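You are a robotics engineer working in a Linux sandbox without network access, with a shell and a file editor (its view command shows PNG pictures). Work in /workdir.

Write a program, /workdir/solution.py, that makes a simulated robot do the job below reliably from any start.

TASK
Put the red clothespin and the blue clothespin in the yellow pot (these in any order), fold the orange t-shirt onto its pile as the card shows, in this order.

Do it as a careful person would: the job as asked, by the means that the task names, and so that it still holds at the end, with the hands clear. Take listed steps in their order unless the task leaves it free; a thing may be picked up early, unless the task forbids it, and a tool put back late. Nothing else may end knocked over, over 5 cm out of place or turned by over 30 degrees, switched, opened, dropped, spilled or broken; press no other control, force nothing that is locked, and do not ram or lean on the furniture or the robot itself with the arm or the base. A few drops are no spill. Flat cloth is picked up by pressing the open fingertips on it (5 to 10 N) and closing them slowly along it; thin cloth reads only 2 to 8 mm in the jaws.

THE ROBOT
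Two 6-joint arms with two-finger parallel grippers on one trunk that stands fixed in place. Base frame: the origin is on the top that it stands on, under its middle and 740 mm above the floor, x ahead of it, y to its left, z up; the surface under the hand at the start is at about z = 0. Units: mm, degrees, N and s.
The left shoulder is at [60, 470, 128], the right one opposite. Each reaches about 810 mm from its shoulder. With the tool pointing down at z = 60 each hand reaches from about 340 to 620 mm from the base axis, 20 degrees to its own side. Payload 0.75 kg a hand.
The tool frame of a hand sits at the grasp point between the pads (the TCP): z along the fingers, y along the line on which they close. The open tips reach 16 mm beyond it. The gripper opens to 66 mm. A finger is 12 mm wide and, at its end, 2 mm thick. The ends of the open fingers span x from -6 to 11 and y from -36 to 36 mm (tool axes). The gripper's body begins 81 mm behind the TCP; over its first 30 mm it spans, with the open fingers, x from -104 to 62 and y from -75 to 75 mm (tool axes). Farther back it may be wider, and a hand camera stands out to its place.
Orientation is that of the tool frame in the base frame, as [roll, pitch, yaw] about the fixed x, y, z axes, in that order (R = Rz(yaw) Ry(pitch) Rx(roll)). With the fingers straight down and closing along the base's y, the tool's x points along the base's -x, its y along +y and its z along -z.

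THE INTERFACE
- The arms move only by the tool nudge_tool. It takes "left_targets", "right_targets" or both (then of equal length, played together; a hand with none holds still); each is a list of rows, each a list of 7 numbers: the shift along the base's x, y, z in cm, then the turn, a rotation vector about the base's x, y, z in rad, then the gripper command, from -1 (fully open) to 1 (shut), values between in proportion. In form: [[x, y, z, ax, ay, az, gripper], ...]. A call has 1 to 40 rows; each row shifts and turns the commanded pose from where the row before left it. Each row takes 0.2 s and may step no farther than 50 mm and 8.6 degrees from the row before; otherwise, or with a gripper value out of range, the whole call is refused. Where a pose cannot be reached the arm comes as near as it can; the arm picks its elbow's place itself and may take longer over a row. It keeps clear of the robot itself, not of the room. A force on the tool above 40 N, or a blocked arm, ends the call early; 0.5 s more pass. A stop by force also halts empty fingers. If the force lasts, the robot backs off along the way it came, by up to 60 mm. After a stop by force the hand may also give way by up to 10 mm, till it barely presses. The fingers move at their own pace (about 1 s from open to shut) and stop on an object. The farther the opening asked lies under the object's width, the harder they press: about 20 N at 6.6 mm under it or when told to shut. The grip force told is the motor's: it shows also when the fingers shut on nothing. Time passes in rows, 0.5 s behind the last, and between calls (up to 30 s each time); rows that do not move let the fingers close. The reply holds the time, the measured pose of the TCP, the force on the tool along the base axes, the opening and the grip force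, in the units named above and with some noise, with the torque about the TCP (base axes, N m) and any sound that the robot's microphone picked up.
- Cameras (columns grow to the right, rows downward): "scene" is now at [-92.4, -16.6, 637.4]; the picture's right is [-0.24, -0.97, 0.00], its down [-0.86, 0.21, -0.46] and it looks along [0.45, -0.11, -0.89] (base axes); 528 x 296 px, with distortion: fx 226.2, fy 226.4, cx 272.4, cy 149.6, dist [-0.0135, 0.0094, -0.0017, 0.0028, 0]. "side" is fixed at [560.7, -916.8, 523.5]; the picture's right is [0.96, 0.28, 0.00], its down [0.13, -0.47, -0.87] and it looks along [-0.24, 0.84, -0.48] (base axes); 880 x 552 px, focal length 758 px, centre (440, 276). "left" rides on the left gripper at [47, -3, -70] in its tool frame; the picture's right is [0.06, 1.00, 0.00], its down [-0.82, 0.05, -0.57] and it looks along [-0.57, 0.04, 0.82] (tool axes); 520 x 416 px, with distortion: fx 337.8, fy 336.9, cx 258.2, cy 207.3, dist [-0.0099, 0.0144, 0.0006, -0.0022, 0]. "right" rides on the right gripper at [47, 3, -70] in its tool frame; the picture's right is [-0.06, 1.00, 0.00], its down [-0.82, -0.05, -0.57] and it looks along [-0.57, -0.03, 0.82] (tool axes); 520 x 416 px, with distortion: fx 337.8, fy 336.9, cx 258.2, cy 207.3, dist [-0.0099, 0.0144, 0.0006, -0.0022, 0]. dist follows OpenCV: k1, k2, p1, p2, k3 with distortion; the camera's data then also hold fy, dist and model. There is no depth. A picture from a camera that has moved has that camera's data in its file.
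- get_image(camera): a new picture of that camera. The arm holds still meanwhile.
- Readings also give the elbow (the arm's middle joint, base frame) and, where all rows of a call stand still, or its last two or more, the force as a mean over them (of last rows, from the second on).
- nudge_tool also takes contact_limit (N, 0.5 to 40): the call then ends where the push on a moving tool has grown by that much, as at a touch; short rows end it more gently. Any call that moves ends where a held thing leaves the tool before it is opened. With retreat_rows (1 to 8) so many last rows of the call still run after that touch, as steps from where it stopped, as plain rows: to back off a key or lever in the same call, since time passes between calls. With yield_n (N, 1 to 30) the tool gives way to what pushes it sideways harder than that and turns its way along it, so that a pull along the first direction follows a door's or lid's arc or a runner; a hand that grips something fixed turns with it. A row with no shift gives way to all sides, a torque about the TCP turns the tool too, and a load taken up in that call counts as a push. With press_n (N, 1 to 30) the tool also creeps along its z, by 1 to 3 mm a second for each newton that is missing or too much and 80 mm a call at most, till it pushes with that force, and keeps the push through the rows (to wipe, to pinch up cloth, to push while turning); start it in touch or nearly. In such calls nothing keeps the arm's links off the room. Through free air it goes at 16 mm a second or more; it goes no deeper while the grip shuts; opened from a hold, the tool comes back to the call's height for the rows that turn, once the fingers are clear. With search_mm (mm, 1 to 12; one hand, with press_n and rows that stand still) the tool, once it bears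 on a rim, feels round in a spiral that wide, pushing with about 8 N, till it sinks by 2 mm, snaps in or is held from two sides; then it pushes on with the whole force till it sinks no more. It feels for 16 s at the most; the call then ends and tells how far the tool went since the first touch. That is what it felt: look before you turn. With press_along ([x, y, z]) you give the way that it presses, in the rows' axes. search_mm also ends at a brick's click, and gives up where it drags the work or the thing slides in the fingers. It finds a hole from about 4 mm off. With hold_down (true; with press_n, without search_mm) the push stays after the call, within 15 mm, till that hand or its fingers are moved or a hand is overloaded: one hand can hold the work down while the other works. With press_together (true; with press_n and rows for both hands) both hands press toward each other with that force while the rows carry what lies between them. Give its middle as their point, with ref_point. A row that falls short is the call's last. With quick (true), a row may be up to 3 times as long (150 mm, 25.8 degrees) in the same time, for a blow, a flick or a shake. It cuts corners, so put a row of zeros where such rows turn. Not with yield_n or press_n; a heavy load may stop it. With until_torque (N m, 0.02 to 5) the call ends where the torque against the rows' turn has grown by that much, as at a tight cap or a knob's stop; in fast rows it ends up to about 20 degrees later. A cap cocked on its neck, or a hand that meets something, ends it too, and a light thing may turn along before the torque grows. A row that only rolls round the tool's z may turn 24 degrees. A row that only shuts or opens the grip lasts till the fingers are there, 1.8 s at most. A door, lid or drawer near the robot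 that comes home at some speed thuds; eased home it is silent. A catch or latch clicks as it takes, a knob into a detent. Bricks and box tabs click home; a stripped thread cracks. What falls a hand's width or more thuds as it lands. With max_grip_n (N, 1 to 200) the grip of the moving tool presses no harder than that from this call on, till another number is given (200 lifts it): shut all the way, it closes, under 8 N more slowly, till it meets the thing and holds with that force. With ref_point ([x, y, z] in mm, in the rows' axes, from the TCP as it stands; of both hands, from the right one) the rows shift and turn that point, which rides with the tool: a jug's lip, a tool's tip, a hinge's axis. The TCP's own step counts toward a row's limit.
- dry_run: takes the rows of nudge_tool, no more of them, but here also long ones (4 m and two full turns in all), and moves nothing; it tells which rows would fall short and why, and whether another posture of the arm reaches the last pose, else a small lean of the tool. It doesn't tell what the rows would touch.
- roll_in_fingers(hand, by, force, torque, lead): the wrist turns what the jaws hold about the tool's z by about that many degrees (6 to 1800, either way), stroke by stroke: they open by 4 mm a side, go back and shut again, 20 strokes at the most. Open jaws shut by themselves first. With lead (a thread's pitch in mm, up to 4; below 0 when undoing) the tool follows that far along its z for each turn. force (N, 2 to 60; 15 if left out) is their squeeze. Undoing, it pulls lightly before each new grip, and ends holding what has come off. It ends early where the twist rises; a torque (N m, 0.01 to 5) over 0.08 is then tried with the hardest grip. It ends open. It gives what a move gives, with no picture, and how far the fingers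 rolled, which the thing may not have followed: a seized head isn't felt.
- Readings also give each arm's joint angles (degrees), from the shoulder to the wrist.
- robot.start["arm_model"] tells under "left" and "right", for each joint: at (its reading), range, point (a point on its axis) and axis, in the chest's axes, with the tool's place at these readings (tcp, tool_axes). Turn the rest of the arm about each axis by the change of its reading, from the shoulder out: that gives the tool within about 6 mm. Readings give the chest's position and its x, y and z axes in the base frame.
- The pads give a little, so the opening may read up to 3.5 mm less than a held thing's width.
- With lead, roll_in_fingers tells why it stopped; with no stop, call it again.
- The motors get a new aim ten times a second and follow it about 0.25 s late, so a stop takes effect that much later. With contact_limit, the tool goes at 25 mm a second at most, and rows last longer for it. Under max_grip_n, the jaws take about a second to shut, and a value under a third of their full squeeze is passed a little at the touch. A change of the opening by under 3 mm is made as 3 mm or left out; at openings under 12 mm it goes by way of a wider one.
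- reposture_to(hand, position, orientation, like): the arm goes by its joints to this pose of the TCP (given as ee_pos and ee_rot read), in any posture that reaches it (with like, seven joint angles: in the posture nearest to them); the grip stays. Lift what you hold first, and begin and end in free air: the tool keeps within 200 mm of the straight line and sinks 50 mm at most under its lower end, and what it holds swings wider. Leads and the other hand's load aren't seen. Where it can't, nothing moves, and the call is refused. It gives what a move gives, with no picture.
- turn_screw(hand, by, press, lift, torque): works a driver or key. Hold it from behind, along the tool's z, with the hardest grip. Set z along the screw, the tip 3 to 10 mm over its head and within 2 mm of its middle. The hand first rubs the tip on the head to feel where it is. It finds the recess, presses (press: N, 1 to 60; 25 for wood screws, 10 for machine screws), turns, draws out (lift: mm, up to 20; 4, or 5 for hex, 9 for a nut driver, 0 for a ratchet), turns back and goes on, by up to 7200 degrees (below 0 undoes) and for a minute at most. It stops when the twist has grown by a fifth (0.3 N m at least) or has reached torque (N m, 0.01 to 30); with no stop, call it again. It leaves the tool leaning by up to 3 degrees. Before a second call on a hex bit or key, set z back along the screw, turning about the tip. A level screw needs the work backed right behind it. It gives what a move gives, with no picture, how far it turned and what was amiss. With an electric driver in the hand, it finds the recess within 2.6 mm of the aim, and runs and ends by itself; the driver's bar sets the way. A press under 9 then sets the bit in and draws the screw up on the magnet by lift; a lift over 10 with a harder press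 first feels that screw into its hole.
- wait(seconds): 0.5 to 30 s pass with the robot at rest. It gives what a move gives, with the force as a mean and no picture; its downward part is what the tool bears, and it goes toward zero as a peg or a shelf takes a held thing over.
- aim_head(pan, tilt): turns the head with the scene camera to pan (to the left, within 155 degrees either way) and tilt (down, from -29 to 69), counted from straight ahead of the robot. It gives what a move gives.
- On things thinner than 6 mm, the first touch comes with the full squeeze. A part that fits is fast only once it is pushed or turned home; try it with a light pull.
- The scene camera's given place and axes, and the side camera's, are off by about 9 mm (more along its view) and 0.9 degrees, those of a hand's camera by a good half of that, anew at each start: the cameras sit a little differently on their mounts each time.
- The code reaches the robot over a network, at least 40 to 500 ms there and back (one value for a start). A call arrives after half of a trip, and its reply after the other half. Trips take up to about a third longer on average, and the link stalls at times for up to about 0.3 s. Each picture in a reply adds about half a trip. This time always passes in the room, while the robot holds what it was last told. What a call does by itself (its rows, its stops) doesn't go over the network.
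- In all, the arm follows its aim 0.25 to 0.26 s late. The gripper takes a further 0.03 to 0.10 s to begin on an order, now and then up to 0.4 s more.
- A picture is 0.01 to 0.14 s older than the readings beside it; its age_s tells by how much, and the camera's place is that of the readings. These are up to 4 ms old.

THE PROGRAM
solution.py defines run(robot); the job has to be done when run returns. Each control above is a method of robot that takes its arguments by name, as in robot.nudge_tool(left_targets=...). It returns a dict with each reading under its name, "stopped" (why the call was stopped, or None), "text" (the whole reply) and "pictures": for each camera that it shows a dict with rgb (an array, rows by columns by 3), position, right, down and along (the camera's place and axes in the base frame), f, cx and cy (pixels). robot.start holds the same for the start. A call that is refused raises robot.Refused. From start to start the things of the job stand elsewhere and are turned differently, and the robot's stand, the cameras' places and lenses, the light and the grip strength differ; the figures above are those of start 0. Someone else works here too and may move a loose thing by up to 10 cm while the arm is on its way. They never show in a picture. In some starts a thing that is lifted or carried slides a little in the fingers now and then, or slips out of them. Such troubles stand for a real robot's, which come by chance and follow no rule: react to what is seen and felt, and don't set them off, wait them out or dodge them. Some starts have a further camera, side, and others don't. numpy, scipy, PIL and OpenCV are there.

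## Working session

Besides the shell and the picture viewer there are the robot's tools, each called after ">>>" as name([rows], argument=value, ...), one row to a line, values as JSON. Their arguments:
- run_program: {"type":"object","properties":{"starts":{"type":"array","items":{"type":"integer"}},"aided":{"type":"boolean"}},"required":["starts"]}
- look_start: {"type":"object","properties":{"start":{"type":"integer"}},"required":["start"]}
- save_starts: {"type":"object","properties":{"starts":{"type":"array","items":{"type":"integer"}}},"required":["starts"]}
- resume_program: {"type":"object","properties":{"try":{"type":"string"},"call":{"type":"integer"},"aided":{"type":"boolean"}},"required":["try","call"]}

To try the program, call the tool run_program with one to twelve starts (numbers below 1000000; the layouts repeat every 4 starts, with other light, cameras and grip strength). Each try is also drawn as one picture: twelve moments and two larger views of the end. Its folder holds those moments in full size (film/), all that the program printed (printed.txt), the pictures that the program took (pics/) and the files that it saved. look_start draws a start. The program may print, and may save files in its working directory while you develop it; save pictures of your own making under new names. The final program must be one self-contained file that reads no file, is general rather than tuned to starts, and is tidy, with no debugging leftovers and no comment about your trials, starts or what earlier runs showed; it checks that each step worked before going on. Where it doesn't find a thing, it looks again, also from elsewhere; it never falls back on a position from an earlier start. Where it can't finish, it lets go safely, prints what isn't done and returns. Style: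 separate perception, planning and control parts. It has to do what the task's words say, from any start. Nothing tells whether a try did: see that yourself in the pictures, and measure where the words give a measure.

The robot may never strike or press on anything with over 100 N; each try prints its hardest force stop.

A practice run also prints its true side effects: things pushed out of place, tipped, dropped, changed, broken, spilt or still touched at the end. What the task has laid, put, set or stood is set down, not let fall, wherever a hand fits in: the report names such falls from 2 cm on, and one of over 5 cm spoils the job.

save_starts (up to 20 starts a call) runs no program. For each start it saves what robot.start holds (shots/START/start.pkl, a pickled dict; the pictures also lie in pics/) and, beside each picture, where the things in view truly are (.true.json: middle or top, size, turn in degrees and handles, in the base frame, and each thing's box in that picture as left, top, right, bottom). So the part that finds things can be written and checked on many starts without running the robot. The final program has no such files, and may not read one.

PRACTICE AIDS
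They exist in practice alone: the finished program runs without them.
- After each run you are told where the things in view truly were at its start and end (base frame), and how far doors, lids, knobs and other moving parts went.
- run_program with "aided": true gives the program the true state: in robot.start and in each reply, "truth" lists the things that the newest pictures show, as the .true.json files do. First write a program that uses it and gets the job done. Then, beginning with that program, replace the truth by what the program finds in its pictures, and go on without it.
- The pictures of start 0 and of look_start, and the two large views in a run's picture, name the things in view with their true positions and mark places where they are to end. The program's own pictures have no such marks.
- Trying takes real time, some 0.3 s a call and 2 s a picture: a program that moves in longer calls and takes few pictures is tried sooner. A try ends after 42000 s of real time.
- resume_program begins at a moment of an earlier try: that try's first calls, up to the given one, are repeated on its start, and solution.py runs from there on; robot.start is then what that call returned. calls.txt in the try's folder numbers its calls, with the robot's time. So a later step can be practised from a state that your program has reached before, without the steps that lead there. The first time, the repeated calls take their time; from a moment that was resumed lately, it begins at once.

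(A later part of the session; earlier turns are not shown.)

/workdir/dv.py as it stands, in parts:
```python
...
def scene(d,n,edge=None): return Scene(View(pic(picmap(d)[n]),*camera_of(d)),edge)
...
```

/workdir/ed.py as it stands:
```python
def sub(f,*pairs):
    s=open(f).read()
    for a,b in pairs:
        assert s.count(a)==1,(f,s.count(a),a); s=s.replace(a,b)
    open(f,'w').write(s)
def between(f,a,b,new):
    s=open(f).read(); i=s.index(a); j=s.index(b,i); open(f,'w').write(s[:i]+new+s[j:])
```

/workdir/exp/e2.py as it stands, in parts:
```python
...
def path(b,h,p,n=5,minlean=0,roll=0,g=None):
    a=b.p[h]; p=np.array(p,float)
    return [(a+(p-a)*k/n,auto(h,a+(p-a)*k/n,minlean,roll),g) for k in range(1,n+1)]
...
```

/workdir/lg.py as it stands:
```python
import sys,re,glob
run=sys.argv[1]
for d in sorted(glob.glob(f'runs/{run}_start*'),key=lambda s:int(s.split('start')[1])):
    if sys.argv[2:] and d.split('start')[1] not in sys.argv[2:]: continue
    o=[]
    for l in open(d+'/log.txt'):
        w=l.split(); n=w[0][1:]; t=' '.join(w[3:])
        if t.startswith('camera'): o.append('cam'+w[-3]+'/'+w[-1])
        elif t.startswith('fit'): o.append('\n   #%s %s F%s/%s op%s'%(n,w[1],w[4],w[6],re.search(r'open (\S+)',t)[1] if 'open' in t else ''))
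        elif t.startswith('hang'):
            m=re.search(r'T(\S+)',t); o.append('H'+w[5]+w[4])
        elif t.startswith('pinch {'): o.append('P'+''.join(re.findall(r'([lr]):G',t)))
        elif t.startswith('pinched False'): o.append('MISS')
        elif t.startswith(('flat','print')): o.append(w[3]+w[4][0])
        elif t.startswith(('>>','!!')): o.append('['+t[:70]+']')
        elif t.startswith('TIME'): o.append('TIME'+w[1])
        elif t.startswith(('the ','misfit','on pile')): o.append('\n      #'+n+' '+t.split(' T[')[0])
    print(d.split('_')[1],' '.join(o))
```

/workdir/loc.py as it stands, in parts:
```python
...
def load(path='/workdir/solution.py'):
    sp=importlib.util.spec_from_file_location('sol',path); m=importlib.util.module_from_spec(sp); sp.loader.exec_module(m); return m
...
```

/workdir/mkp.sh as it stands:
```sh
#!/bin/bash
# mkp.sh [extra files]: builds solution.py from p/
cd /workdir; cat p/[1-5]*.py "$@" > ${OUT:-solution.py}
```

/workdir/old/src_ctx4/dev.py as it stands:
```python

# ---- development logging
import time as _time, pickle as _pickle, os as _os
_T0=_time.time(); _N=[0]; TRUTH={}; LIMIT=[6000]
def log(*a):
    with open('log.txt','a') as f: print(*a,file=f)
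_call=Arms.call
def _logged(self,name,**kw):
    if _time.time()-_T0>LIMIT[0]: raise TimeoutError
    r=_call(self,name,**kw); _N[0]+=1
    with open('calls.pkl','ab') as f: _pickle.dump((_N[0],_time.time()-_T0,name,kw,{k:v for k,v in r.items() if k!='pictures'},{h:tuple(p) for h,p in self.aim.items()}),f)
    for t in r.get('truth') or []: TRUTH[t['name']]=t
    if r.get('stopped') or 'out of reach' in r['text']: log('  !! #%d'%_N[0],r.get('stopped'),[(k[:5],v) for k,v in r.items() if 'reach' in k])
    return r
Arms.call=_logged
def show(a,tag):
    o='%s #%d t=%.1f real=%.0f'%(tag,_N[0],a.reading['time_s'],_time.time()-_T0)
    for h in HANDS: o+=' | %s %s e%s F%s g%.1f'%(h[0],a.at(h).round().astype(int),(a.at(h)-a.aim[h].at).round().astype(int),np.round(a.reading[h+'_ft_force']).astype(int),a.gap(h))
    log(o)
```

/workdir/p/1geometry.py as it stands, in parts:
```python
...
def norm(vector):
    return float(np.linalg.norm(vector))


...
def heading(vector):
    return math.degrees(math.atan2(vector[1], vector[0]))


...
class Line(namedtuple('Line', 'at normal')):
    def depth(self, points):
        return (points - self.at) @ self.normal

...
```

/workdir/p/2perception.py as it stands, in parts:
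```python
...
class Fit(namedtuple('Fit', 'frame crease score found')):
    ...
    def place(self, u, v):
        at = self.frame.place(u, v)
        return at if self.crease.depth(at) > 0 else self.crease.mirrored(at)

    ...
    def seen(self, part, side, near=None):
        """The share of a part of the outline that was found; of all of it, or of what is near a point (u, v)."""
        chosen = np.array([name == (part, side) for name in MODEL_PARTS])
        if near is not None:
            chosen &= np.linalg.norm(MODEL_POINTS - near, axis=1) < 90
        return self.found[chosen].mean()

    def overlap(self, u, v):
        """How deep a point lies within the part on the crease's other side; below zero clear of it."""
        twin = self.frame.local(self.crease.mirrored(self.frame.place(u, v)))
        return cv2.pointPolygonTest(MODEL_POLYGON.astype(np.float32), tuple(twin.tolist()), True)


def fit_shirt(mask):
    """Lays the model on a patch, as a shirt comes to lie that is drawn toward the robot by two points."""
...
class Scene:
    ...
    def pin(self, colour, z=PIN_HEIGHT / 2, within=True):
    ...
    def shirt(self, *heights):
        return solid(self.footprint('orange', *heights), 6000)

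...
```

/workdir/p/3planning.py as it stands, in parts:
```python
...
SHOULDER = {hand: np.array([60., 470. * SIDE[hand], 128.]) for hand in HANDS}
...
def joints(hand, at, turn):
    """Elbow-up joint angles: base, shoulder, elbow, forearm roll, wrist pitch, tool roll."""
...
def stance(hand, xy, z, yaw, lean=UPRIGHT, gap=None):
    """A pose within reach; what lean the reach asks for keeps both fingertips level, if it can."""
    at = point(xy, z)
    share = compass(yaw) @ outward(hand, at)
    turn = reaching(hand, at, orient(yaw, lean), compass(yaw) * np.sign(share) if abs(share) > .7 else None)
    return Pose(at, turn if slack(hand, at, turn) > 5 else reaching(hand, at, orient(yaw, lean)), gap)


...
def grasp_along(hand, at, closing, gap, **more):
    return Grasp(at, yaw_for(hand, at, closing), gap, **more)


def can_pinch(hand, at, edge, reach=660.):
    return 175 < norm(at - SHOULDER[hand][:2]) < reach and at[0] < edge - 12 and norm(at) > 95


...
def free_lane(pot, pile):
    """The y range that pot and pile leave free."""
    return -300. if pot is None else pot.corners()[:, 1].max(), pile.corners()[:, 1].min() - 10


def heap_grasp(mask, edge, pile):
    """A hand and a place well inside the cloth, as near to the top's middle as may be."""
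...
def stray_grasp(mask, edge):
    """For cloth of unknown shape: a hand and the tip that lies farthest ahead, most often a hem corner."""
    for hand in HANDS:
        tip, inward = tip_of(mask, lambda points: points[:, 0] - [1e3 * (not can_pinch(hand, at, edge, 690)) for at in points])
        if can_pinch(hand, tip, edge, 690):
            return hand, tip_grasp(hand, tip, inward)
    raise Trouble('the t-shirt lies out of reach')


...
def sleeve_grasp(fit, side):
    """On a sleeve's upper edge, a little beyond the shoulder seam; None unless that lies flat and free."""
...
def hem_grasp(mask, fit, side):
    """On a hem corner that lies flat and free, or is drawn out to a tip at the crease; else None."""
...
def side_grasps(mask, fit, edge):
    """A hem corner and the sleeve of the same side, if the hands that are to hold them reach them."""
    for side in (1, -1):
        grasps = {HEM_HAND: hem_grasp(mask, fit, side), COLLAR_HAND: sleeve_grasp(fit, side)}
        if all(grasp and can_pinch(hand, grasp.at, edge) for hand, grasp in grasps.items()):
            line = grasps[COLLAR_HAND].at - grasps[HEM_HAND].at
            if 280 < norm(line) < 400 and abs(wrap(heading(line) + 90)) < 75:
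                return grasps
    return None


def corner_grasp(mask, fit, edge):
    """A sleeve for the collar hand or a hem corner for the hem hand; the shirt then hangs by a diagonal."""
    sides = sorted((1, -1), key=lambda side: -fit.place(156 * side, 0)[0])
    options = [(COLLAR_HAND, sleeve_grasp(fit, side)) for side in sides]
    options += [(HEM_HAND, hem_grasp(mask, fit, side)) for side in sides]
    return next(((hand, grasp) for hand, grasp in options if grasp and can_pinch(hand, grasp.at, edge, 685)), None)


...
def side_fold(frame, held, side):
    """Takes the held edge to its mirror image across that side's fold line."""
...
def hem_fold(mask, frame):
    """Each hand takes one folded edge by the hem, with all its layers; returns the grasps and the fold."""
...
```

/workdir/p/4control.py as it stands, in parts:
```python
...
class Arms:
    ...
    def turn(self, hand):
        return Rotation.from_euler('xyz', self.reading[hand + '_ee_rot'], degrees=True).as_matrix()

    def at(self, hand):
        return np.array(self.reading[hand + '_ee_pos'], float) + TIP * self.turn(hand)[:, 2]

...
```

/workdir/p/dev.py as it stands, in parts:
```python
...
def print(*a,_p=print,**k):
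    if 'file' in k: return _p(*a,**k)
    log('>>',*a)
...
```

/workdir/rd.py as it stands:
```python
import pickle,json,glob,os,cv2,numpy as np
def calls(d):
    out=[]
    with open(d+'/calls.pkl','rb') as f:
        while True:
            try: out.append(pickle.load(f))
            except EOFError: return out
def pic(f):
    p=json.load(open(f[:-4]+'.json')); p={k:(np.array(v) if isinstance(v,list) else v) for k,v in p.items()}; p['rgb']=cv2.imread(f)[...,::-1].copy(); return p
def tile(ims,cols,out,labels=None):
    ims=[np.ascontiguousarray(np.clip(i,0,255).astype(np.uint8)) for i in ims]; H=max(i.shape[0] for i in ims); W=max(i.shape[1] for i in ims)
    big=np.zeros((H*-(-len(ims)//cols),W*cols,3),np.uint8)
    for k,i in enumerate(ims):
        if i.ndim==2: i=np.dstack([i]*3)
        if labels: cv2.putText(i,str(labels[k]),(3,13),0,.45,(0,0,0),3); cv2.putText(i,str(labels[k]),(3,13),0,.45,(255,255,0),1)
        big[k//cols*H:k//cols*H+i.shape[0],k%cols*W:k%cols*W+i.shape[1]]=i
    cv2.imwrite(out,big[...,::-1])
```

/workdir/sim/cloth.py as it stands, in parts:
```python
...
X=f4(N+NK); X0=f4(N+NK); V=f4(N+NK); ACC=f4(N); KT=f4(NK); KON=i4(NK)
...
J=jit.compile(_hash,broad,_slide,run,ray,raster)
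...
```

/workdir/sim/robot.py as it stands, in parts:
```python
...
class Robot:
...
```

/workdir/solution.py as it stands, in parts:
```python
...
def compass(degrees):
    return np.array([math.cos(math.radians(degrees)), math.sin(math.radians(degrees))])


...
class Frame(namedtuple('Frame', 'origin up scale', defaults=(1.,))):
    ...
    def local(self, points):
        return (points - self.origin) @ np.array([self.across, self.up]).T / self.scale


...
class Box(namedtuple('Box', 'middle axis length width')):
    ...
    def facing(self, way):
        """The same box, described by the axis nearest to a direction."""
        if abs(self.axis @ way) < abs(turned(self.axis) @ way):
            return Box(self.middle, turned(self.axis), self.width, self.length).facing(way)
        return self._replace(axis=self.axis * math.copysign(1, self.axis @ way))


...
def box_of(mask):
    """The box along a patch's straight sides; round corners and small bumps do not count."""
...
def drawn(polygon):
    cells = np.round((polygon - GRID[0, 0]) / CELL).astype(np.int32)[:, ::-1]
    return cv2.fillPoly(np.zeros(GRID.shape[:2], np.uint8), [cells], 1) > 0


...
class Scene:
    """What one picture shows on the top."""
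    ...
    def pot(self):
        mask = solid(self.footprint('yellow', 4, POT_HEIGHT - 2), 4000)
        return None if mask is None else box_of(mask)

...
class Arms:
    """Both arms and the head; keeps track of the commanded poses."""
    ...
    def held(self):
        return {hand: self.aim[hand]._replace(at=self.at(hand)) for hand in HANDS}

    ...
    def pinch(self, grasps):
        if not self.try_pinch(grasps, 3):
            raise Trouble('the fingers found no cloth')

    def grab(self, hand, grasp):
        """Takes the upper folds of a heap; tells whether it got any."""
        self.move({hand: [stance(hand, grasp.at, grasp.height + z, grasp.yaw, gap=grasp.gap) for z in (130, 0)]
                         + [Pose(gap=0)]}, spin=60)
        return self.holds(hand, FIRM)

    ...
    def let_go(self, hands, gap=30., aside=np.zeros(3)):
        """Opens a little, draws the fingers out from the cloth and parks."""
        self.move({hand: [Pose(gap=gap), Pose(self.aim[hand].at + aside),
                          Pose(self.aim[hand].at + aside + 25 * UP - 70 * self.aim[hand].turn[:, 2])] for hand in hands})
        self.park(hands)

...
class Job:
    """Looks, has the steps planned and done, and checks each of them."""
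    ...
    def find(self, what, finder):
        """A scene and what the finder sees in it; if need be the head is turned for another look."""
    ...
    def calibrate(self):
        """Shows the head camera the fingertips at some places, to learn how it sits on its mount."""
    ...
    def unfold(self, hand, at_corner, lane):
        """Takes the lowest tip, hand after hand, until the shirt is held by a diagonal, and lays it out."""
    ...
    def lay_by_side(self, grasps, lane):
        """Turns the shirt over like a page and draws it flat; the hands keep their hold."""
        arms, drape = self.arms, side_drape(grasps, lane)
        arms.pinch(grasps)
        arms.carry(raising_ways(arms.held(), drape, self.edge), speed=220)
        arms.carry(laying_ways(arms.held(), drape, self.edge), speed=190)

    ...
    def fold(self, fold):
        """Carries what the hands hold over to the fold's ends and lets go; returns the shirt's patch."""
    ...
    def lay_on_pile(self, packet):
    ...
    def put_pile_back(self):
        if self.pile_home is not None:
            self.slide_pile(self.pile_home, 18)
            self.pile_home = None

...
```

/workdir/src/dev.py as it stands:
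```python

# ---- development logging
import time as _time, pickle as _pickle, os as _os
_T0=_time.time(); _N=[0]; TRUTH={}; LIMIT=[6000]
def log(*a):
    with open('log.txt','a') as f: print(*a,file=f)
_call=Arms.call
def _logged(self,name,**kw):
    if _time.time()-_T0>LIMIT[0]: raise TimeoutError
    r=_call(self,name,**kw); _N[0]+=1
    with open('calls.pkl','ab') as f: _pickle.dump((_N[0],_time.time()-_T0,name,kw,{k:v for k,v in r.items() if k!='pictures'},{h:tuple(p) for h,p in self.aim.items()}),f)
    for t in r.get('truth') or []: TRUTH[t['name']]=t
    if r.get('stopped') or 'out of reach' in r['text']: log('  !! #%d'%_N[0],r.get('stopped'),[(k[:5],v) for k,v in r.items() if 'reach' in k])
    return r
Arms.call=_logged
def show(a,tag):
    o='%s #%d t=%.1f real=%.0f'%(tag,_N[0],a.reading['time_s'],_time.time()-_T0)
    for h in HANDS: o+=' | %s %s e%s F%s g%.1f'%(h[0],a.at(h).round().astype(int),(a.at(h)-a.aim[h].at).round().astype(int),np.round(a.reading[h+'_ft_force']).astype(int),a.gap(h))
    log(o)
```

```bash
cd /workdir && cat tmp/l1.py loc.py; cat dv.py fits.py shw.py; ls sim; sed -n 1,60p sim/robot.py
```

```text
import sys; sys.path.insert(0,'/workdir')
import loc,pickle
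for seed in map(int,sys.argv[2:]):
    st='heap' if sys.argv[1]=='h' else (236,-10,-90,False)
    r=loc.play(seed,path='/workdir/solution.py',aided=True,state=st,cloth=dict(c=11,h=1.5,mu=.8,mut=.8,seam=1)); r.movie(f'/workdir/tmp/m{seed}.png',n=48,cols=8,size=(250,220),f=330)
import sys,os,time,importlib.util
os.environ['OMP_NUM_THREADS']=os.environ['OPENBLAS_NUM_THREADS']='1'
sys.path.insert(0,'/workdir/sim')
import robot as RB, cloth as C, numpy as np, cv2
def load(path='/workdir/solution.py'):
    sp=importlib.util.spec_from_file_location('sol',path); m=importlib.util.module_from_spec(sp); sp.loader.exec_module(m); return m
def play(seed,path='/workdir/solution.py',fn='run',**kw):
    out=f'/workdir/loc/{seed}'; r=RB.Robot(seed,out=out,**kw); os.chdir(out); t=time.time(); m=load(path)
    try: getattr(m,fn)(r)
    finally: os.chdir('/workdir')
    print(seed,'sim %.0f real %.0f'%(r.t,time.time()-t),r.warn[:8]); return r
if __name__=='__main__':
    for s in sys.argv[1:]: play(int(s),aided=True).movie(f'/workdir/tmp/m{s}.png')
import sys,re; sys.path.insert(0,'/workdir')
from rd import *
exec(''.join(open(f'/workdir/p/{n}.py').read() for n in ('1geometry','2perception','3planning')))
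def camera_of(d):
    if os.path.exists(d+'/cam.pkl'): return pickle.load(open(d+'/cam.pkl','rb'))
    C={c[0]:c for c in calls(d)}; n1=int([l for l in open(d+'/log.txt') if ' camera ' in l][0].split()[0][1:])
    sc=[(n,s) for n,s in picmap(d).items() if n<=n1]; tips=[];px=[]
    for n,s in sc[1:]:
        r=[c for k,c in sorted(C.items()) if k<=n and 'left_ee_pos' in c[4]][-1][4]; v=View(pic(s))
        for h in HANDS:
            R=Rotation.from_euler('xyz',r[h+'_ee_rot'],degrees=True).as_matrix(); at=np.array(r[h+'_ee_pos'])+16*R[:,2]
            if r[h+'_finger_gap']<25 and at[2]<130:
                p=find_fingertips(v,at,R)
                if p is not None: tips.append(at); px.append(p)
    cam=fit_camera(pic(sc[0][1]),np.array(tips),np.array(px)); pickle.dump(cam,open(d+'/cam.pkl','wb')); return cam
_M={}
def picmap(d):
    if d not in _M:
        g=[c[0] for c in calls(d) if c[2]=='get_image']; f=[s for s in sorted(glob.glob(d+'/pics/*.png'),key=lambda s:int(os.path.basename(s).split('_')[0])) if not os.path.basename(s).startswith('000')]
        _M[d]=dict(zip(g,f[len(f)-len(g):]))
    return _M[d]
def scene(d,n,edge=None): return Scene(View(pic(picmap(d)[n]),*camera_of(d)),edge)
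X0,X1,Y0,Y1=540,-10,310,-310
def top(s,z=4,k=2.):
    G=np.stack(np.mgrid[X0:X1:-k,Y0:Y1:-k],-1).astype(float); im=s.view.sample(s.view.rgb,np.insert(G,2,z,-1))
    return np.ascontiguousarray(np.clip(im/s.white*215,0,255).astype(np.uint8))
def px(p,k=2.): return np.round((np.array([X0,Y0])-np.asarray(p)[...,:2])/k)[...,::-1].astype('i4')
def fitlines(d):
    for l in open(d+'/log.txt'):
        w=l.split()
        if w[3]=='fit':
            m=re.search(r'T(\S+)',l); yield int(w[0][1:]),(np.array(eval(m[1])) if m else None),l
def marks(im,T,k=2.):
    if T is not None:
        for p,t in zip(T,'HHSSN'): cv2.putText(im,t,tuple(map(int,px(p,k)+(-4,4))),0,.4,(0,0,0),1)
def choose(m,F,s):
    g=side_grasps(m,F,s.edge-10)
    if g: return 'side',g
    if area(m)<HEAP_AREA: return 'heap',{}
    g=corner_grasp(m,F,s.edge-10)
    if g: return 'corner',dict([g])
    return 'stray',dict([stray_grasp(m,s.edge-10)])
from dv import *
import time
run=sys.argv[1]; sel=sys.argv[2]; ims=[];lab=[]; k=float(os.environ.get('K',2.4))
KEY=[(156,0),(-156,0),(248,315),(-248,315)]
for d in sorted(glob.glob(f'runs/{run}_start*'),key=lambda s:int(s.split('start')[1])):
    st=d.split('start')[1]; L=open(d+'/log.txt').read().split('\n')
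    if sys.argv[3:] and st not in sys.argv[3:]: continue
    for i,(n,T,l) in enumerate(fitlines(d)):
        j=L.index(l.strip('\n')); prev=[x for x in L[:j] if ' pinch {' in x]
        kind='0' if not prev else 's' if 'l:G' in prev[-1] and 'r:G' in prev[-1] else 'd'
        if kind not in sel: continue
        s=scene(d,n); m=s.shirt(4); t=time.time(); F=fit_shirt(m); t=time.time()-t; im=top(s,4,k)
        for p,f in zip(MODEL_POINTS,F.found): cv2.circle(im,tuple(map(int,px(F.place(*p),k))),1,(0,120,0) if f else (0,0,255),-1)
        marks(im,T,k); e=''
        if T is not None:
            P=np.array([F.place(*q) for q in KEY]); e=min((np.linalg.norm(P[o]-T[:4],axis=1) for o in ([0,1,3,2],[1,0,2,3])),key=sum).mean(); e='e%d'%e
        act=''
        if 'choose' in globals():
            act,gs=choose(m,F,s)
            for h,g in gs.items():
                c=turned(compass(g.yaw))*g.gap/2; cv2.line(im,*[tuple(map(int,px(g.at+q*c,k))) for q in (1,-1)],(255,0,0) if h=='left' else (160,0,255),2)
        ims.append(im); lab.append('%s#%d %d s%d %s %s'%(st,n,F.score,100*F.frame.scale,e,act))
print(len(ims),t); per=int(os.environ.get('PER',24)); cols=int(os.environ.get('COLS',6))
for i in range(0,len(ims),per): tile(ims[i:i+per],cols,'tmp/a%d.png'%(i//per),lab[i:i+per])
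from dv import *
ims=[];lab=[]; k=float(os.environ.get('K',1.2))
for a in sys.argv[2:]:
    st,n=a.split('#'); d=f'runs/{sys.argv[1]}_start{st}'; f=picmap(d)[int(n)]
    if 'scene' in f and not os.environ.get('RAW'): ims.append(top(scene(d,int(n)),float(os.environ.get('Z',4)),k))
    else: ims.append(pic(f)['rgb'])
    lab.append(a)
tile(ims,int(os.environ.get('COLS',3)),'tmp/a.png',lab)
cloth.py
jit.py
mesh.py
render.py
robot.py
"""Stand-in for the robot with my own cloth model."""
import sys,os,math,pickle,time
sys.path[:0]=[os.path.dirname(__file__),'/workdir/src']
import numpy as np, cv2
from scipy.spatial.transform import Rotation as Rot
import cloth as C, render as RD
from control_old import joints,SHOULDER,orient,about,UP,HANDS,compass,point
FZ=np.array([15,10,5,0,-6,-12,-19,-26,-34,-42,-50,-60.]); FP=np.array([(x,s,z) for s in(-1,1) for x in(-4.5,4.5) for z in FZ]+[(0,s*2,z) for s in (-1,1) for z in FZ[3:]])
LAY=[(520,(298,400,88),(259,-334,101)),(520,(318,414,73),(251,-377,71)),(520,(369,414,82),(251,-357,81)),(470,(334,453,93),(180,-294,83))]
class Hand: pass
class Robot:
    class Refused(Exception): pass
    def __init__(s,seed=0,state='heap',aided=False,out=None,cloth=None,noise=1.):
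        s.rng=r=np.random.default_rng(seed); s.t=0; s.out=out; s.n=0; s.aided=aided; s.warn=[]; s.lat=r.uniform(.05,.5); s.film=[]; s.nextf=0; s.noise=noise
        if out: os.makedirs(out,exist_ok=True); os.system(f'rm -f {out}/*')
        s.edge,s.pile,s.pot=LAY[seed%4]; s.pile=list(s.pile); C.PAR[5]=s.edge; C.params(**(cloth or {})); C.KON[:]=0; C.NP[0]=0; C.ACC[:]=0
        s.pan,s.tilt=r.uniform(-30,5),r.uniform(50,65); s.f=r.uniform(190,255); s.light=(r.uniform(-.5,.5),r.uniform(-.5,.5),1)
        s.err={c:(r.normal(0,4*noise if c=='scene' else 2*noise,3),Rot.from_rotvec(r.normal(0,np.radians(.55 if c=='scene' else .3)*noise,3)).as_matrix()) for c in ('scene',)+HANDS}
        s.h={}
        for k,n in enumerate(HANDS):
            h=s.h[n]=Hand(); h.cp=np.array([300.,430*(1-2*k),300]); h.cR=orient(); h.cg=66.; h.p=h.cp.copy(); h.R=h.cR.copy(); h.g=66.; h.pins=[]; h.tips=[]; h.k=k*128; h.floor=0
            h.dp=r.normal(0,2.5*noise,3); h.dR=Rot.from_rotvec(r.normal(0,np.radians(1.8)*noise,3)).as_matrix(); h.layers=0; h.touch=False; h.stop=0
        C.NBOX[0]=0
        if isinstance(state,str) and state=='heap': s.heap()
        elif isinstance(state,tuple): C.flat(*state)
        else: C.X[:C.N,:3]=state; C.V[:]=0; C.NPREV[:]=0
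        C.NBOX[0]=4
        s.setbox(0,(*s.pile[:2],21),about(UP,s.pile[2]),(94,114,21),.7); s.setbox(1,(*s.pot[:2],20),about(UP,s.pot[2]),(55,55,20),.4)
        s.push(); C.X[C.N:]=C.KT; s.still=0; s.advance(.2)
        s.start=s.reply(); s.start['pictures']={c:s.image(c,False) for c in ('scene',)}
    def heap(s):
        r=s.rng; C.PAR[5]=2000; C.flat(600,0,r.uniform(0,360),r.random()<.5); k=r.integers(C.N); C.PI[0]=k; C.PB[0]=(1,0,0,1); C.NP[0]=1; C.P1[0]=C.X[k]
        for i in range(220):
            C.P0[0]=C.P1[0]
            if i<70: C.P1[0,2]+=8
            elif i>100: C.P1[0,2]-=4; C.P1[0,:2]+=1.5*compass(i*9)
            C.J.run(4)
        C.NP[0]=0; C.J.run(150); C.X[:C.N,:2]+=np.array([s.edge-200,r.uniform(-20,60)])-C.X[:C.N,:2].mean(0); C.PAR[5]=s.edge
    def setbox(s,k,c,R,half,mu):
        C.BOX[k,0]=(*c,mu); C.BOX[k,1:4,:3]=R.T; C.BOX[k,4]=(*half,(np.linalg.norm(half)+3)**2)
    def true(s,h): return h.p+h.dp,h.dR@h.R
    def surface(s,xy):
        q=about(UP,-s.pile[2])[:2,:2]@(xy-np.array(s.pile[:2]))
        return 42. if abs(q[0])<94 and abs(q[1])<114 else (0. if xy[0]<s.edge else -700)
    def tipsw(s,h):
        p,R=s.true(h); return [p+R@[0,k*(h.g/2+1),16] for k in(-1,1)]
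    def clearance(s,h):
        out=[]
        for q in s.tipsw(h):
            z=s.surface(q[:2]); t,b=C.hits((q[0],q[1],z+40),(0,0,-1),41); out.append(q[2]-z-(len(t)*C.PAR[0] if not h.pins else 0))
        return out
    def push(s):
        n=0
        for j,h in enumerate(s.h.values()):
            p,R=s.true(h); L=FP.copy(); L[:,1]=np.sign(FP[:,1])*(h.g/2+1+(abs(FP[:,1])>1)*(16-FP[:,2])*.18)
            C.KT[h.k:h.k+len(L),:3]=p+L@R.T; on=np.ones(len(L),bool)
            if h.tips or h.pins: on=FP[:,2]<(-15 if h.pins else 8)
            for k in(-1,1):
                a=p+R@[0,k*(h.g/2+1+76*.18),-60]; b=p+R@[0,k*(h.g/2+1),15]; t,bb=C.hits(a,(b-a)/np.linalg.norm(b-a),np.linalg.norm(b-a))
                if len(t): on&=~((np.sign(FP[:,1])==k)&(FP[:,2]>bb[:,3].min()-60-12))
```

```bash
cd /workdir && cat > tmp/q1.py <<'E'
import sys; sys.path.insert(0,'/workdir')
from dv import *
for a in sys.argv[1:]:
    st,n=a.split('#'); d=f'runs/021_start{st}'; s=scene(d,int(n)); m=s.shirt(4); F=fit_shirt(m); e=s.edge
    print(a,'score',round(F.score),'edge',e,'up',round(heading(F.frame.up)),F.frame.origin.round(),'crease',F.crease.at.round(),round(heading(F.crease.normal)))
    for side in (1,-1):
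        h=hem_grasp(m,F,side); g=sleeve_grasp(F,side); uv=182*side,350
        print(' side',side,'hem',None if h is None else (h.at.round(),round(h.yaw),round(norm(h.at-SHOULDER['left'][:2]))),'sleeve',None if g is None else (g.at.round(),round(g.yaw),round(norm(g.at-SHOULDER['right'][:2]))),
              'seen %.2f ov %.0f dep %.0f'%(F.seen('sleeve',side),F.overlap(*uv),F.crease.depth(F.place(*uv))), '' if not(h and g) else (round(norm(g.at-h.at)),round(heading(g.at-h.at))))
E
./py tmp/q1.py 20#75 23#44 12#117; ./py lg.py 021 12 | tail -8; K=1.6 ./py shw.py 021 20#75 23#44 12#117
```

```text
20#75 score 859 edge 542.0 up -41 [ 63. 159.] crease [162.  51.] 2
 side 1 hem (array([162., 240.]), 23, 252) sleeve (array([452.,  69.]), 83, 667) seen 1.00 ov -90 dep 291 (336, -31)
 side -1 hem None sleeve None seen 1.00 ov -11 dep 44 
23#44 score 826 edge 486.0 up -42 [ 54. 202.] crease [123. 139.] -2
 side 1 hem (array([140., 281.]), -146, 205) sleeve (array([435., 102.]), 81, 684) seen 0.95 ov -145 dep 314 (345, -31)
 side -1 hem None sleeve (array([ 191., -168.]), -22, 330) seen 1.00 ov -77 dep 78 
12#117 score 703 edge 534.0 up -82 [199. 205.] crease [149.  50.] 8
 side 1 hem (array([345., 204.]), -82, 390) sleeve (array([ 425., -113.]), 78, 511) seen 1.00 ov -85 dep 251 (327, -76)
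 side -1 hem None sleeve None seen 0.00 ov 72 dep 110 
   #108 t233 F877/up-84 op0.85 flatT printF Plr 
      #117 the near side ((-88 138) (-83 134) (-81 170) (-74 229) (-67 202) (-57 152)) Plr 
      #129 the far side ((-72 87) (-61 98) (-53 106) (-42 103) (-32 101) (-21 97)) [>> trouble: the far side did not fold in] 
   #132 t274 F261/up132 op0.41 Hr480 [>> trouble: what was held slipped out] 
   #140 t290 F310/up147 op0.33 Hr486 Pl Hl450 Pr 
   #166 t342 F749/up-39 op0.67 Plr 
   #175 t366 F915/up-87 op0.90 flatF Pl Hl518 Pr 
   #196 t408 F416/up-114 op0.63 Pr Hr464 Pl TIMEt446
```

View /workdir/tmp/a.png

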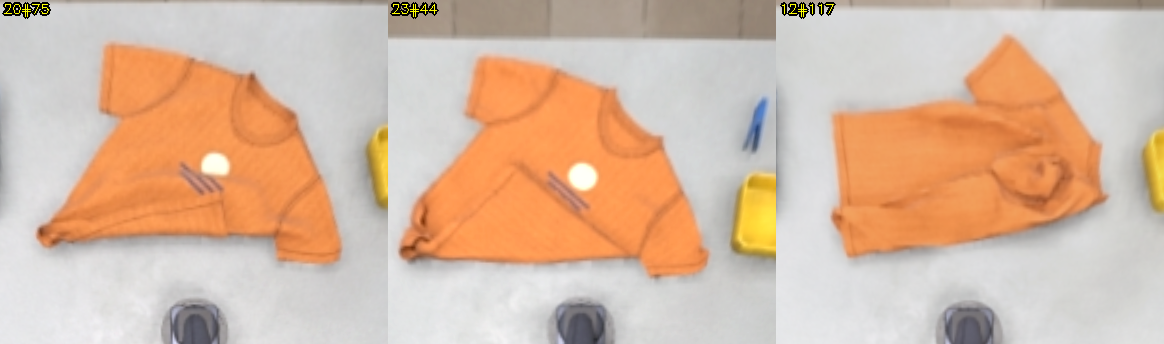

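```bash
cd /workdir && cat pin.py; ./py pin.py 021 | head -40
```

```text
from dv import *
run=sys.argv[1]; rows=[]
for d in sorted(glob.glob(f'runs/{run}_start*')):
    C=calls(d)
    for i,c in enumerate(C):
        kw=c[3]
        if 'press_n' in kw:
            for h in HANDS:
                t=kw.get(h+'_targets')
                if t and t[-1][6]==1:
                    r0,r1,r2=C[i-2][4],C[i-1][4],c[4]
                    if h+'_ee_pos' not in r0: continue
                    R=Rotation.from_euler('xyz',r1[h+'_ee_rot'],degrees=True).as_matrix(); z=lambda r:r[h+'_ee_pos'][2]+16*R[2,2]
                    rows.append((r2[h+'_finger_gap'],d[-2:],c[0],h[0],np.round(r1[h+'_ee_pos'][:2]).astype(int).tolist(),'g%d n%.1f'%(r1[h+'_finger_gap'],kw['press_n']),'z %.0f %.1f %.1f'%(z(r0),z(r1),z(r2)),'F %.0f %.0f %.0f'%tuple(r[h+'_ft_force'][2] for r in (r0,r1,r2)),'L%d roll%.0f'%(np.degrees(np.arccos(-R[2,2])),np.degrees(R[2,1]))))
g=np.array([r[0] for r in rows]); print(len(g),np.histogram(g,[0,.6,1.5,2.1,2.5,2.9,3.3,4,5,9])[0])
for r in rows:
    if r[0]<.6: print(*r)
print()
for r in rows[::12]: print(*r)
184 [30  2 25 48 23 23 17  9  7]
0.0 12 49 r [234, 7] g44 n7.0 z 20 10.1 6.2 F -1 2 3 L0 roll0
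0.0 12 52 r [235, 8] g53 n8.5 z 28 10.4 2.8 F 2 4 12 L0 roll0
0.0 12 121 r [436, -117] g43 n7.0 z 12 2.1 2.1 F 0 4 10 L0 roll0
0.0 12 187 r [362, -50] g49 n7.0 z 12 4.2 3.4 F -0 6 11 L0 roll-0
0.0 13 106 r [281, -40] g44 n7.0 z 22 10.2 7.8 F 0 4 3 L0 roll-0
0.0 13 109 r [280, -39] g54 n8.5 z 27 9.0 5.0 F 2 2 2 L0 roll0
0.0 14 50 r [247, 6] g44 n7.0 z 21 9.6 6.3 F 0 3 3 L0 roll0
0.0 14 53 r [246, 7] g53 n8.5 z 26 8.3 2.2 F 2 3 14 L0 roll-0
0.0 14 57 r [248, 6] g64 n10.0 z 21 6.0 1.9 F 0 4 14 L0 roll0
0.0 14 65 r [256, 17] g44 n7.0 z 21 9.1 2.2 F 0 3 13 L0 roll0
0.0 14 69 r [256, 16] g54 n8.5 z 21 7.7 2.2 F -0 3 14 L0 roll-0
0.0 14 103 r [281, -37] g44 n7.0 z 21 9.5 6.4 F 0 3 2 L0 roll0
0.0 14 106 r [278, -39] g53 n8.5 z 27 8.7 3.8 F 3 4 13 L0 roll0
0.0 15 50 r [253, -19] g44 n7.0 z 21 9.1 5.8 F 1 3 3 L0 roll-0
0.0 15 53 r [252, -18] g54 n8.5 z 28 9.4 5.8 F 3 4 2 L0 roll-0
0.0 17 49 r [256, 16] g44 n7.0 z 22 10.8 7.4 F 0 3 3 L0 roll0
0.0 17 52 r [253, 17] g54 n8.5 z 26 8.0 1.6 F 2 2 4 L0 roll0
0.0 18 28 l [359, 42] g49 n7.0 z 21 4.9 3.3 F 2 4 10 L0 roll-0
0.0 19 101 r [280, -40] g44 n7.0 z 20 9.0 6.7 F 0 3 3 L0 roll-0
0.0 19 104 r [278, -40] g53 n8.5 z 28 9.6 7.8 F 3 3 4 L0 roll0
0.0 19 116 l [312, 14] g49 n7.0 z 13 6.3 2.6 F -1 8 11 L0 roll-0
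0.0 20 80 r [279, -40] g44 n7.0 z 19 9.5 6.4 F -0 3 4 L0 roll-0
0.0 20 83 r [279, -38] g54 n8.5 z 27 7.8 1.9 F 4 4 14 L0 roll-0
0.0 20 125 r [451, -138] g44 n7.0 z 13 2.9 2.1 F -0 4 10 L0 roll0
0.0 22 109 r [270, -24] g44 n7.0 z 21 9.7 6.8 F 0 3 2 L0 roll-0
0.0 22 113 r [268, -24] g54 n8.5 z 25 7.6 5.2 F 3 3 3 L0 roll0
0.0 23 49 r [280, -39] g44 n7.0 z 19 8.9 5.6 F 0 4 3 L0 roll-0
0.0 23 52 r [278, -40] g54 n8.5 z 27 8.9 2.6 F 3 2 13 L0 roll-0
0.0 23 116 r [266, -28] g43 n7.0 z 20 9.0 5.4 F 0 3 2 L0 roll-0
0.5 23 119 r [263, -28] g54 n8.5 z 26 7.4 2.6 F 3 4 12 L0 roll0

2.7 12 29 l [313, -79] g49 n7.0 z 20 6.0 3.4 F 3 4 12 L9 roll-2
2.0 12 103 r [427, -105] g44 n7.0 z 13 2.8 1.9 F 0 4 12 L0 roll0
2.4 12 191 r [362, -50] g60 n8.5 z 13 3.9 2.6 F 1 8 12 L0 roll-0
0.0 13 106 r [281, -40] g44 n7.0 z 22 10.2 7.8 F 0 4 3 L0 roll-0
0.0 14 65 r [256, 17] g44 n7.0 z 21 9.1 2.2 F 0 3 13 L0 roll0
0.0 15 50 r [253, -19] g44 n7.0 z 21 9.1 5.8 F 1 3 3 L0 roll-0
2.6 15 140 l [359, 181] g44 n7.0 z 12 3.5 2.6 F -1 7 12 L0 roll-0
2.4 16 117 r [417, -131] g43 n7.0 z 13 3.0 2.3 F 0 4 11 L0 roll0
```

```bash
cd /workdir && cat > tmp/q2.py <<'E'
import sys; sys.path.insert(0,'/workdir'); sys.argv=['','021']
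import io,contextlib
with contextlib.redirect_stdout(io.StringIO()): exec(open('/workdir/pin.py').read())
for r in rows:
    h='left' if r[3]=='l' else 'right'; d=norm(np.array(r[4])-SHOULDER[h][:2])
    if d>615: print(round(d),*r)
for xy,yaw in (((452,69),83),((435,102),81)):
    p=stance('right',np.array(xy,float),5,yaw); print(np.degrees(np.arccos(-p.turn[2,2])),np.degrees(p.turn[2,1]),joints('right',p.at,p.turn).round())
E
./py tmp/q2.py
```

```text
643 2.2 12 85 r [442, 47] g43 n7.0 z 13 6.2 5.5 F 0 4 10 L21 roll-1
653 1.9 12 170 r [428, 70] g44 n7.0 z 7 6.3 6.4 F -1 7 10 L25 roll-0
638 2.3 13 96 r [416, 59] g44 n7.0 z 3 1.6 1.8 F -2 5 8 L20 roll-1
628 1.9 13 141 r [410, 51] g43 n7.0 z 12 6.6 2.0 F -0 3 9 L17 roll-1
633 2.9 15 131 r [403, 62] g43 n7.0 z 4 3.7 3.4 F -0 6 9 L17 roll0
27.999999999999996 -2.3403132516558376e-16 [ 49.  57.  42. -18.  58.  40.]
32.0 8.693247536530429e-16 [ 52.  58.  42. -19.  53.  36.]
```

```bash
cd /workdir && python3 - <<'E'
from ed import *
sub('p/3planning.py',("def can_pinch(hand, at, edge, reach=660.):","def can_pinch(hand, at, edge, reach=690.):"),
 ("not can_pinch(hand, at, edge, 690))","not can_pinch(hand, at, edge))"),("if can_pinch(hand, tip, edge, 690):","if can_pinch(hand, tip, edge):"),
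 ("can_pinch(hand, grasp.at, edge, 685)","can_pinch(hand, grasp.at, edge)"))
E
./mkp.sh p/dev.py
cat > tmp/l3.py <<'E'
# kinematic smoke test of the later stages, cloth switched off
import sys,os; sys.path.insert(0,'/workdir')
import loc,numpy as np
import robot as RB, cloth as C
for seed in map(int,sys.argv[1:]):
    out=f'/workdir/loc/{seed}'; r=RB.Robot(seed,out=out,aided=True,state=(205,-10,-90,False),noise=0.3); os.chdir(out)
    m=loc.load('/workdir/solution.py'); run=C.J.run; C.J.run=lambda n:None
    job=m.Job(r); job.calibrate(); job.pile=job.find('pile',m.Scene.pile)[1]
    m.Arms.holds=lambda s,h,l=0: s.aim[h].gap==0
    sc,mask=job.shirt(4); fit=m.fit_shirt(mask); lane=m.free_lane(sc.pot(),job.pile); fr=fit.frame; A=job.arms
    def stage(n): print(seed,n,'t%.0f'%r.t,[w for w in r.warn if 'presses' not in w[1]][:6]); r.warn.clear()
    stage('cal')
    h,g=m.heap_grasp(mask,job.edge,job.pile); A.grab(h,g)
    m.Scene.hanging_length=lambda *a:480.; tip_of=m.tip_of; n=[0]
    def fake(mask,merit):
        n[0]+=1; s=(-1,1)[n[0]%2==0]; return np.array([335.,-25*s]),m.compass(122*s)
    m.tip_of=fake; job.unfold(h,False,lane); stage('unfold'); m.tip_of=tip_of
    g={'left':m.grasp_along('left',np.array([140.,281]),m.compass(-56),50.),'right':m.grasp_along('right',np.array([435.,102]),m.compass(171),44.)}
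    job.lay_by_side(g,lane); A.let_go(m.HANDS); stage('diag side')
    g=m.side_grasps(mask,fit,job.edge); job.lay_by_side(g,lane); stage('side'); print([fr.local(p.at[:2]).round() for p in A.held().values()])
    job.fold(m.side_fold(fr,A.held(),-1)); stage('near')
    A.pinch(g); job.fold(m.side_fold(fr,A.held(),1)); stage('far')
    body=m.drawn(fr.place(np.array([(-85,0),(85,0),(92,420),(-92,420)])))
    g,f=m.hem_fold(body,fr); A.pinch(g); job.fold(f); stage('hem')
    body=m.drawn(fr.place(np.array([(-88,195),(88,195),(92,420),(-92,420)])))
    job.shirt=lambda *a:(None,body); C.X[:C.N,2]=-500
    job.lay_on_pile(m.box_of(body).facing(fr.up)); stage('pile'); print(np.round(r.pile))
    job.put_pile_back(); stage('back'); print(np.round(r.pile))
    C.J.run=run; os.chdir('/workdir')
E
time ./py tmp/l3.py 0 3 2>&1 | cut -c1-400
```

```text
0 cal t16 []
0 unfold t66 []
0 diag side t88 []
0 side t104 []
[array([-106.,   20.]), array([-138.,  357.])]
0 near t110 []
0 far t123 []
0 hem t140 [(125.8, 'hands collide'), (132.1, 'hands collide')]
0 pile t177 [(157.3, 'hands collide'), (157.5, 'hands collide'), (157.7, 'hands collide'), (161.1, 'left body hits table'), (161.1, 'hands collide')]
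[291. 168.  88.]
0 back t200 []
[298. 398.  88.]
3 cal t12 []
3 unfold t57 []
Traceback (most recent call last):
  File "/workdir/tmp/l3.py", line 19, in <module>
    job.lay_by_side(g,lane); A.let_go(m.HANDS); stage('diag side')
                             ~~~~~~~~^^^^^^^^^
  File "/workdir/solution.py", line 1400, in new
    if before: before(*a,**k)
               ~~~~~~^^^^^^^^
  File "/workdir/solution.py", line 1415, in <lambda>
    watch(Arms,'let_go',None,lambda a,h,*r:log('let go',hands()))
                                                        ~~~~~^^
  File "/workdir/solution.py", line 1388, in hands
    a=_A[0]; return ' | '.join('%s %s e%s L%d g%.1f'%(h[0],fmt(a.at(h)),fmt(a.at(h)-a.aim[h].at+1e-9),math.degrees(math.acos(-a.turn(h)[2,2])),a.gap(h)) for h in HANDS if norm(a.at(h)-parked(h).at)>40)
                    ~~~~~~~~~~^^^^^^^^^^^^^^^^^^^^^^^^^^^^^^^^^^^^^^^^^^^^^^^^^^^^^^^^^^^^^^^^^^^^^^^^^^^^^^^^^^^^^^^^^^^^^^^^^^^^^^^^^^^^^^^^^^^^^^^^^^^^^^^^^^^^^^^^^^^^^^^^^^^^^^^^^^^^^^^^^^^^^^^^^^^
  File "/workdir/solution.py", line 1388, in <genexpr>
    a=_A[0]; return ' | '.join('%s %s e%s L%d g%.1f'%(h[0],fmt(a.at(h)),fmt(a.at(h)-a.aim[h].at+1e-9),math.degrees(math.acos(-a.turn(h)[2,2])),a.gap(h)) for h in HANDS if norm(a.at(h)-parked(h).at)>40)
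                                                                                                                   ~~~~~~~~~^^^^^^^^^^^^^^^^^
ValueError: math domain error
real	0m15.594s
user	0m14.597s
sys	0m0.770s
```

```bash
cd /workdir && sed -i 's/math.acos(-a.turn(h)\[2,2\])/math.acos(min(1,-a.turn(h)[2,2]))/' p/dev.py && ./mkp.sh p/dev.py && grep -n "collide\|hits table" -B6 -A2 sim/robot.py | cut -c1-260; grep -n "t15[0-9]\|t16[0-9]\|t17" loc/0/log.txt | cut -c1-200; time ./py tmp/l3.py 3 1 2>&1 | cut -c1-400
```

```text
140-                for n,r in rows.items(): h=s.h[n]; h.cp=h.cp+np.array(r[i][:3])*5; h.cR=Rot.from_rotvec(np.array(r[i][3:6])/2).as_matrix()@h.cR
141-                s.advance(.1,pr)
142-            if all(not np.any(np.abs(r[i][:6])>1e-9) for r in rows.values()):
143-                for k in range(16):
144-                    if all(s.h[n].pins or abs(s.h[n].g-s.h[n].cg)<.1 for n in rows): break
145-                    s.advance(.1,pr)
146:            s.collide()
147-        s.advance(.5,pr); s.advance(s.lat/2); s.n+=1
148-        for n in pr: s.h[n].cp=s.h[n].p.copy()
149-        return s.reply()
150:    def collide(s):
151-        B=[]
152-        for n,h in s.h.items():
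153-            pts=h.p+np.array([(x,y,z) for x in(-104,-20,62) for y in(-75,0,75) for z in(-81,-111)]+[(0,0,z) for z in(0,-40,-150,-200)])@h.R.T; B.append(pts)
154:            if any(q[2]<s.surface(q[:2]) for q in pts): s.warning(n+' body hits table')
155-            e=s.elbow(n); w=h.p-200*h.R[:,2]; q=np.vstack([pts,e+(w-e)*np.linspace(0,1,8)[:,None]])
156-            if (np.hypot(q[:,0]+q[:,2]*.2,q[:,1])<np.where(q[:,2]<90,50,30)).any(): s.warning(n+' hits post')
157:        if np.linalg.norm(B[0][:,None]-B[1],axis=2).min()<35: s.warning('hands collide')
158-    def elbow(s,n):
159-        h=s.h[n]; j=joints(n,h.p,h.R)
24:#72 t154 r0 push (left [305,506] [0,-1] [-7,-240])
25:#73 t154 r0 pile box([294,170] -1 236x197) ()
26:#73 t154 r0 pinch {l:G([268,0] y0 g54) r:G([144,-1] y0 g54)}
27:#76 t162 r0 pinched True l [268,0,1] e[0,0,0] L26 g0.0 | r [144,-1,1] e[0,0,0] L26 g0.0
28:#78 t171 r0 let go l [392,229,64] e[0,0,0] L44 g0.0 | r [387,105,64] e[0,0,0] L56 g0.0
29:#80 t177 r0 misfit box([207,-106] 0 183x228) (52 3) T[[360,202],[50,201],[-42,-113],[453,-113],[206,-214]] open 1.00 top -500
30:#80 t177 r0 on pile box([294,170] -1 236x197) beyond 298
31:#81 t177 r0 pile box([294,170] -1 236x197) ()
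3 cal t12 []
3 unfold t57 []
3 diag side t77 []
3 side t91 []
[array([-105.,   15.]), array([-137.,  352.])]
3 near t96 []
3 far t107 []
3 hem t122 [(109.7, 'hands collide'), (115.4, 'hands collide')]
3 pile t155 [(137.8, 'hands collide'), (138.0, 'hands collide'), (138.2, 'hands collide'), (141.1, 'left body hits table'), (141.1, 'hands collide')]
[296. 167.  93.]
3 back t175 []
[332. 449.  93.]
1 cal t15 []
1 unfold t65 []
1 diag side t86 []
1 side t101 []
[array([-106.,   22.]), array([-137.,  360.])]
1 near t107 []
1 far t121 []
1 hem t137 [(123.0, 'hands collide'), (129.2, 'hands collide')]
1 pile t172 [(153.3, 'hands collide'), (153.5, 'hands collide'), (153.7, 'hands collide')]
[291. 171.  73.]
1 back t194 []
[319. 410.  73.]
real	0m20.202s
user	0m19.363s
sys	0m0.787s
```

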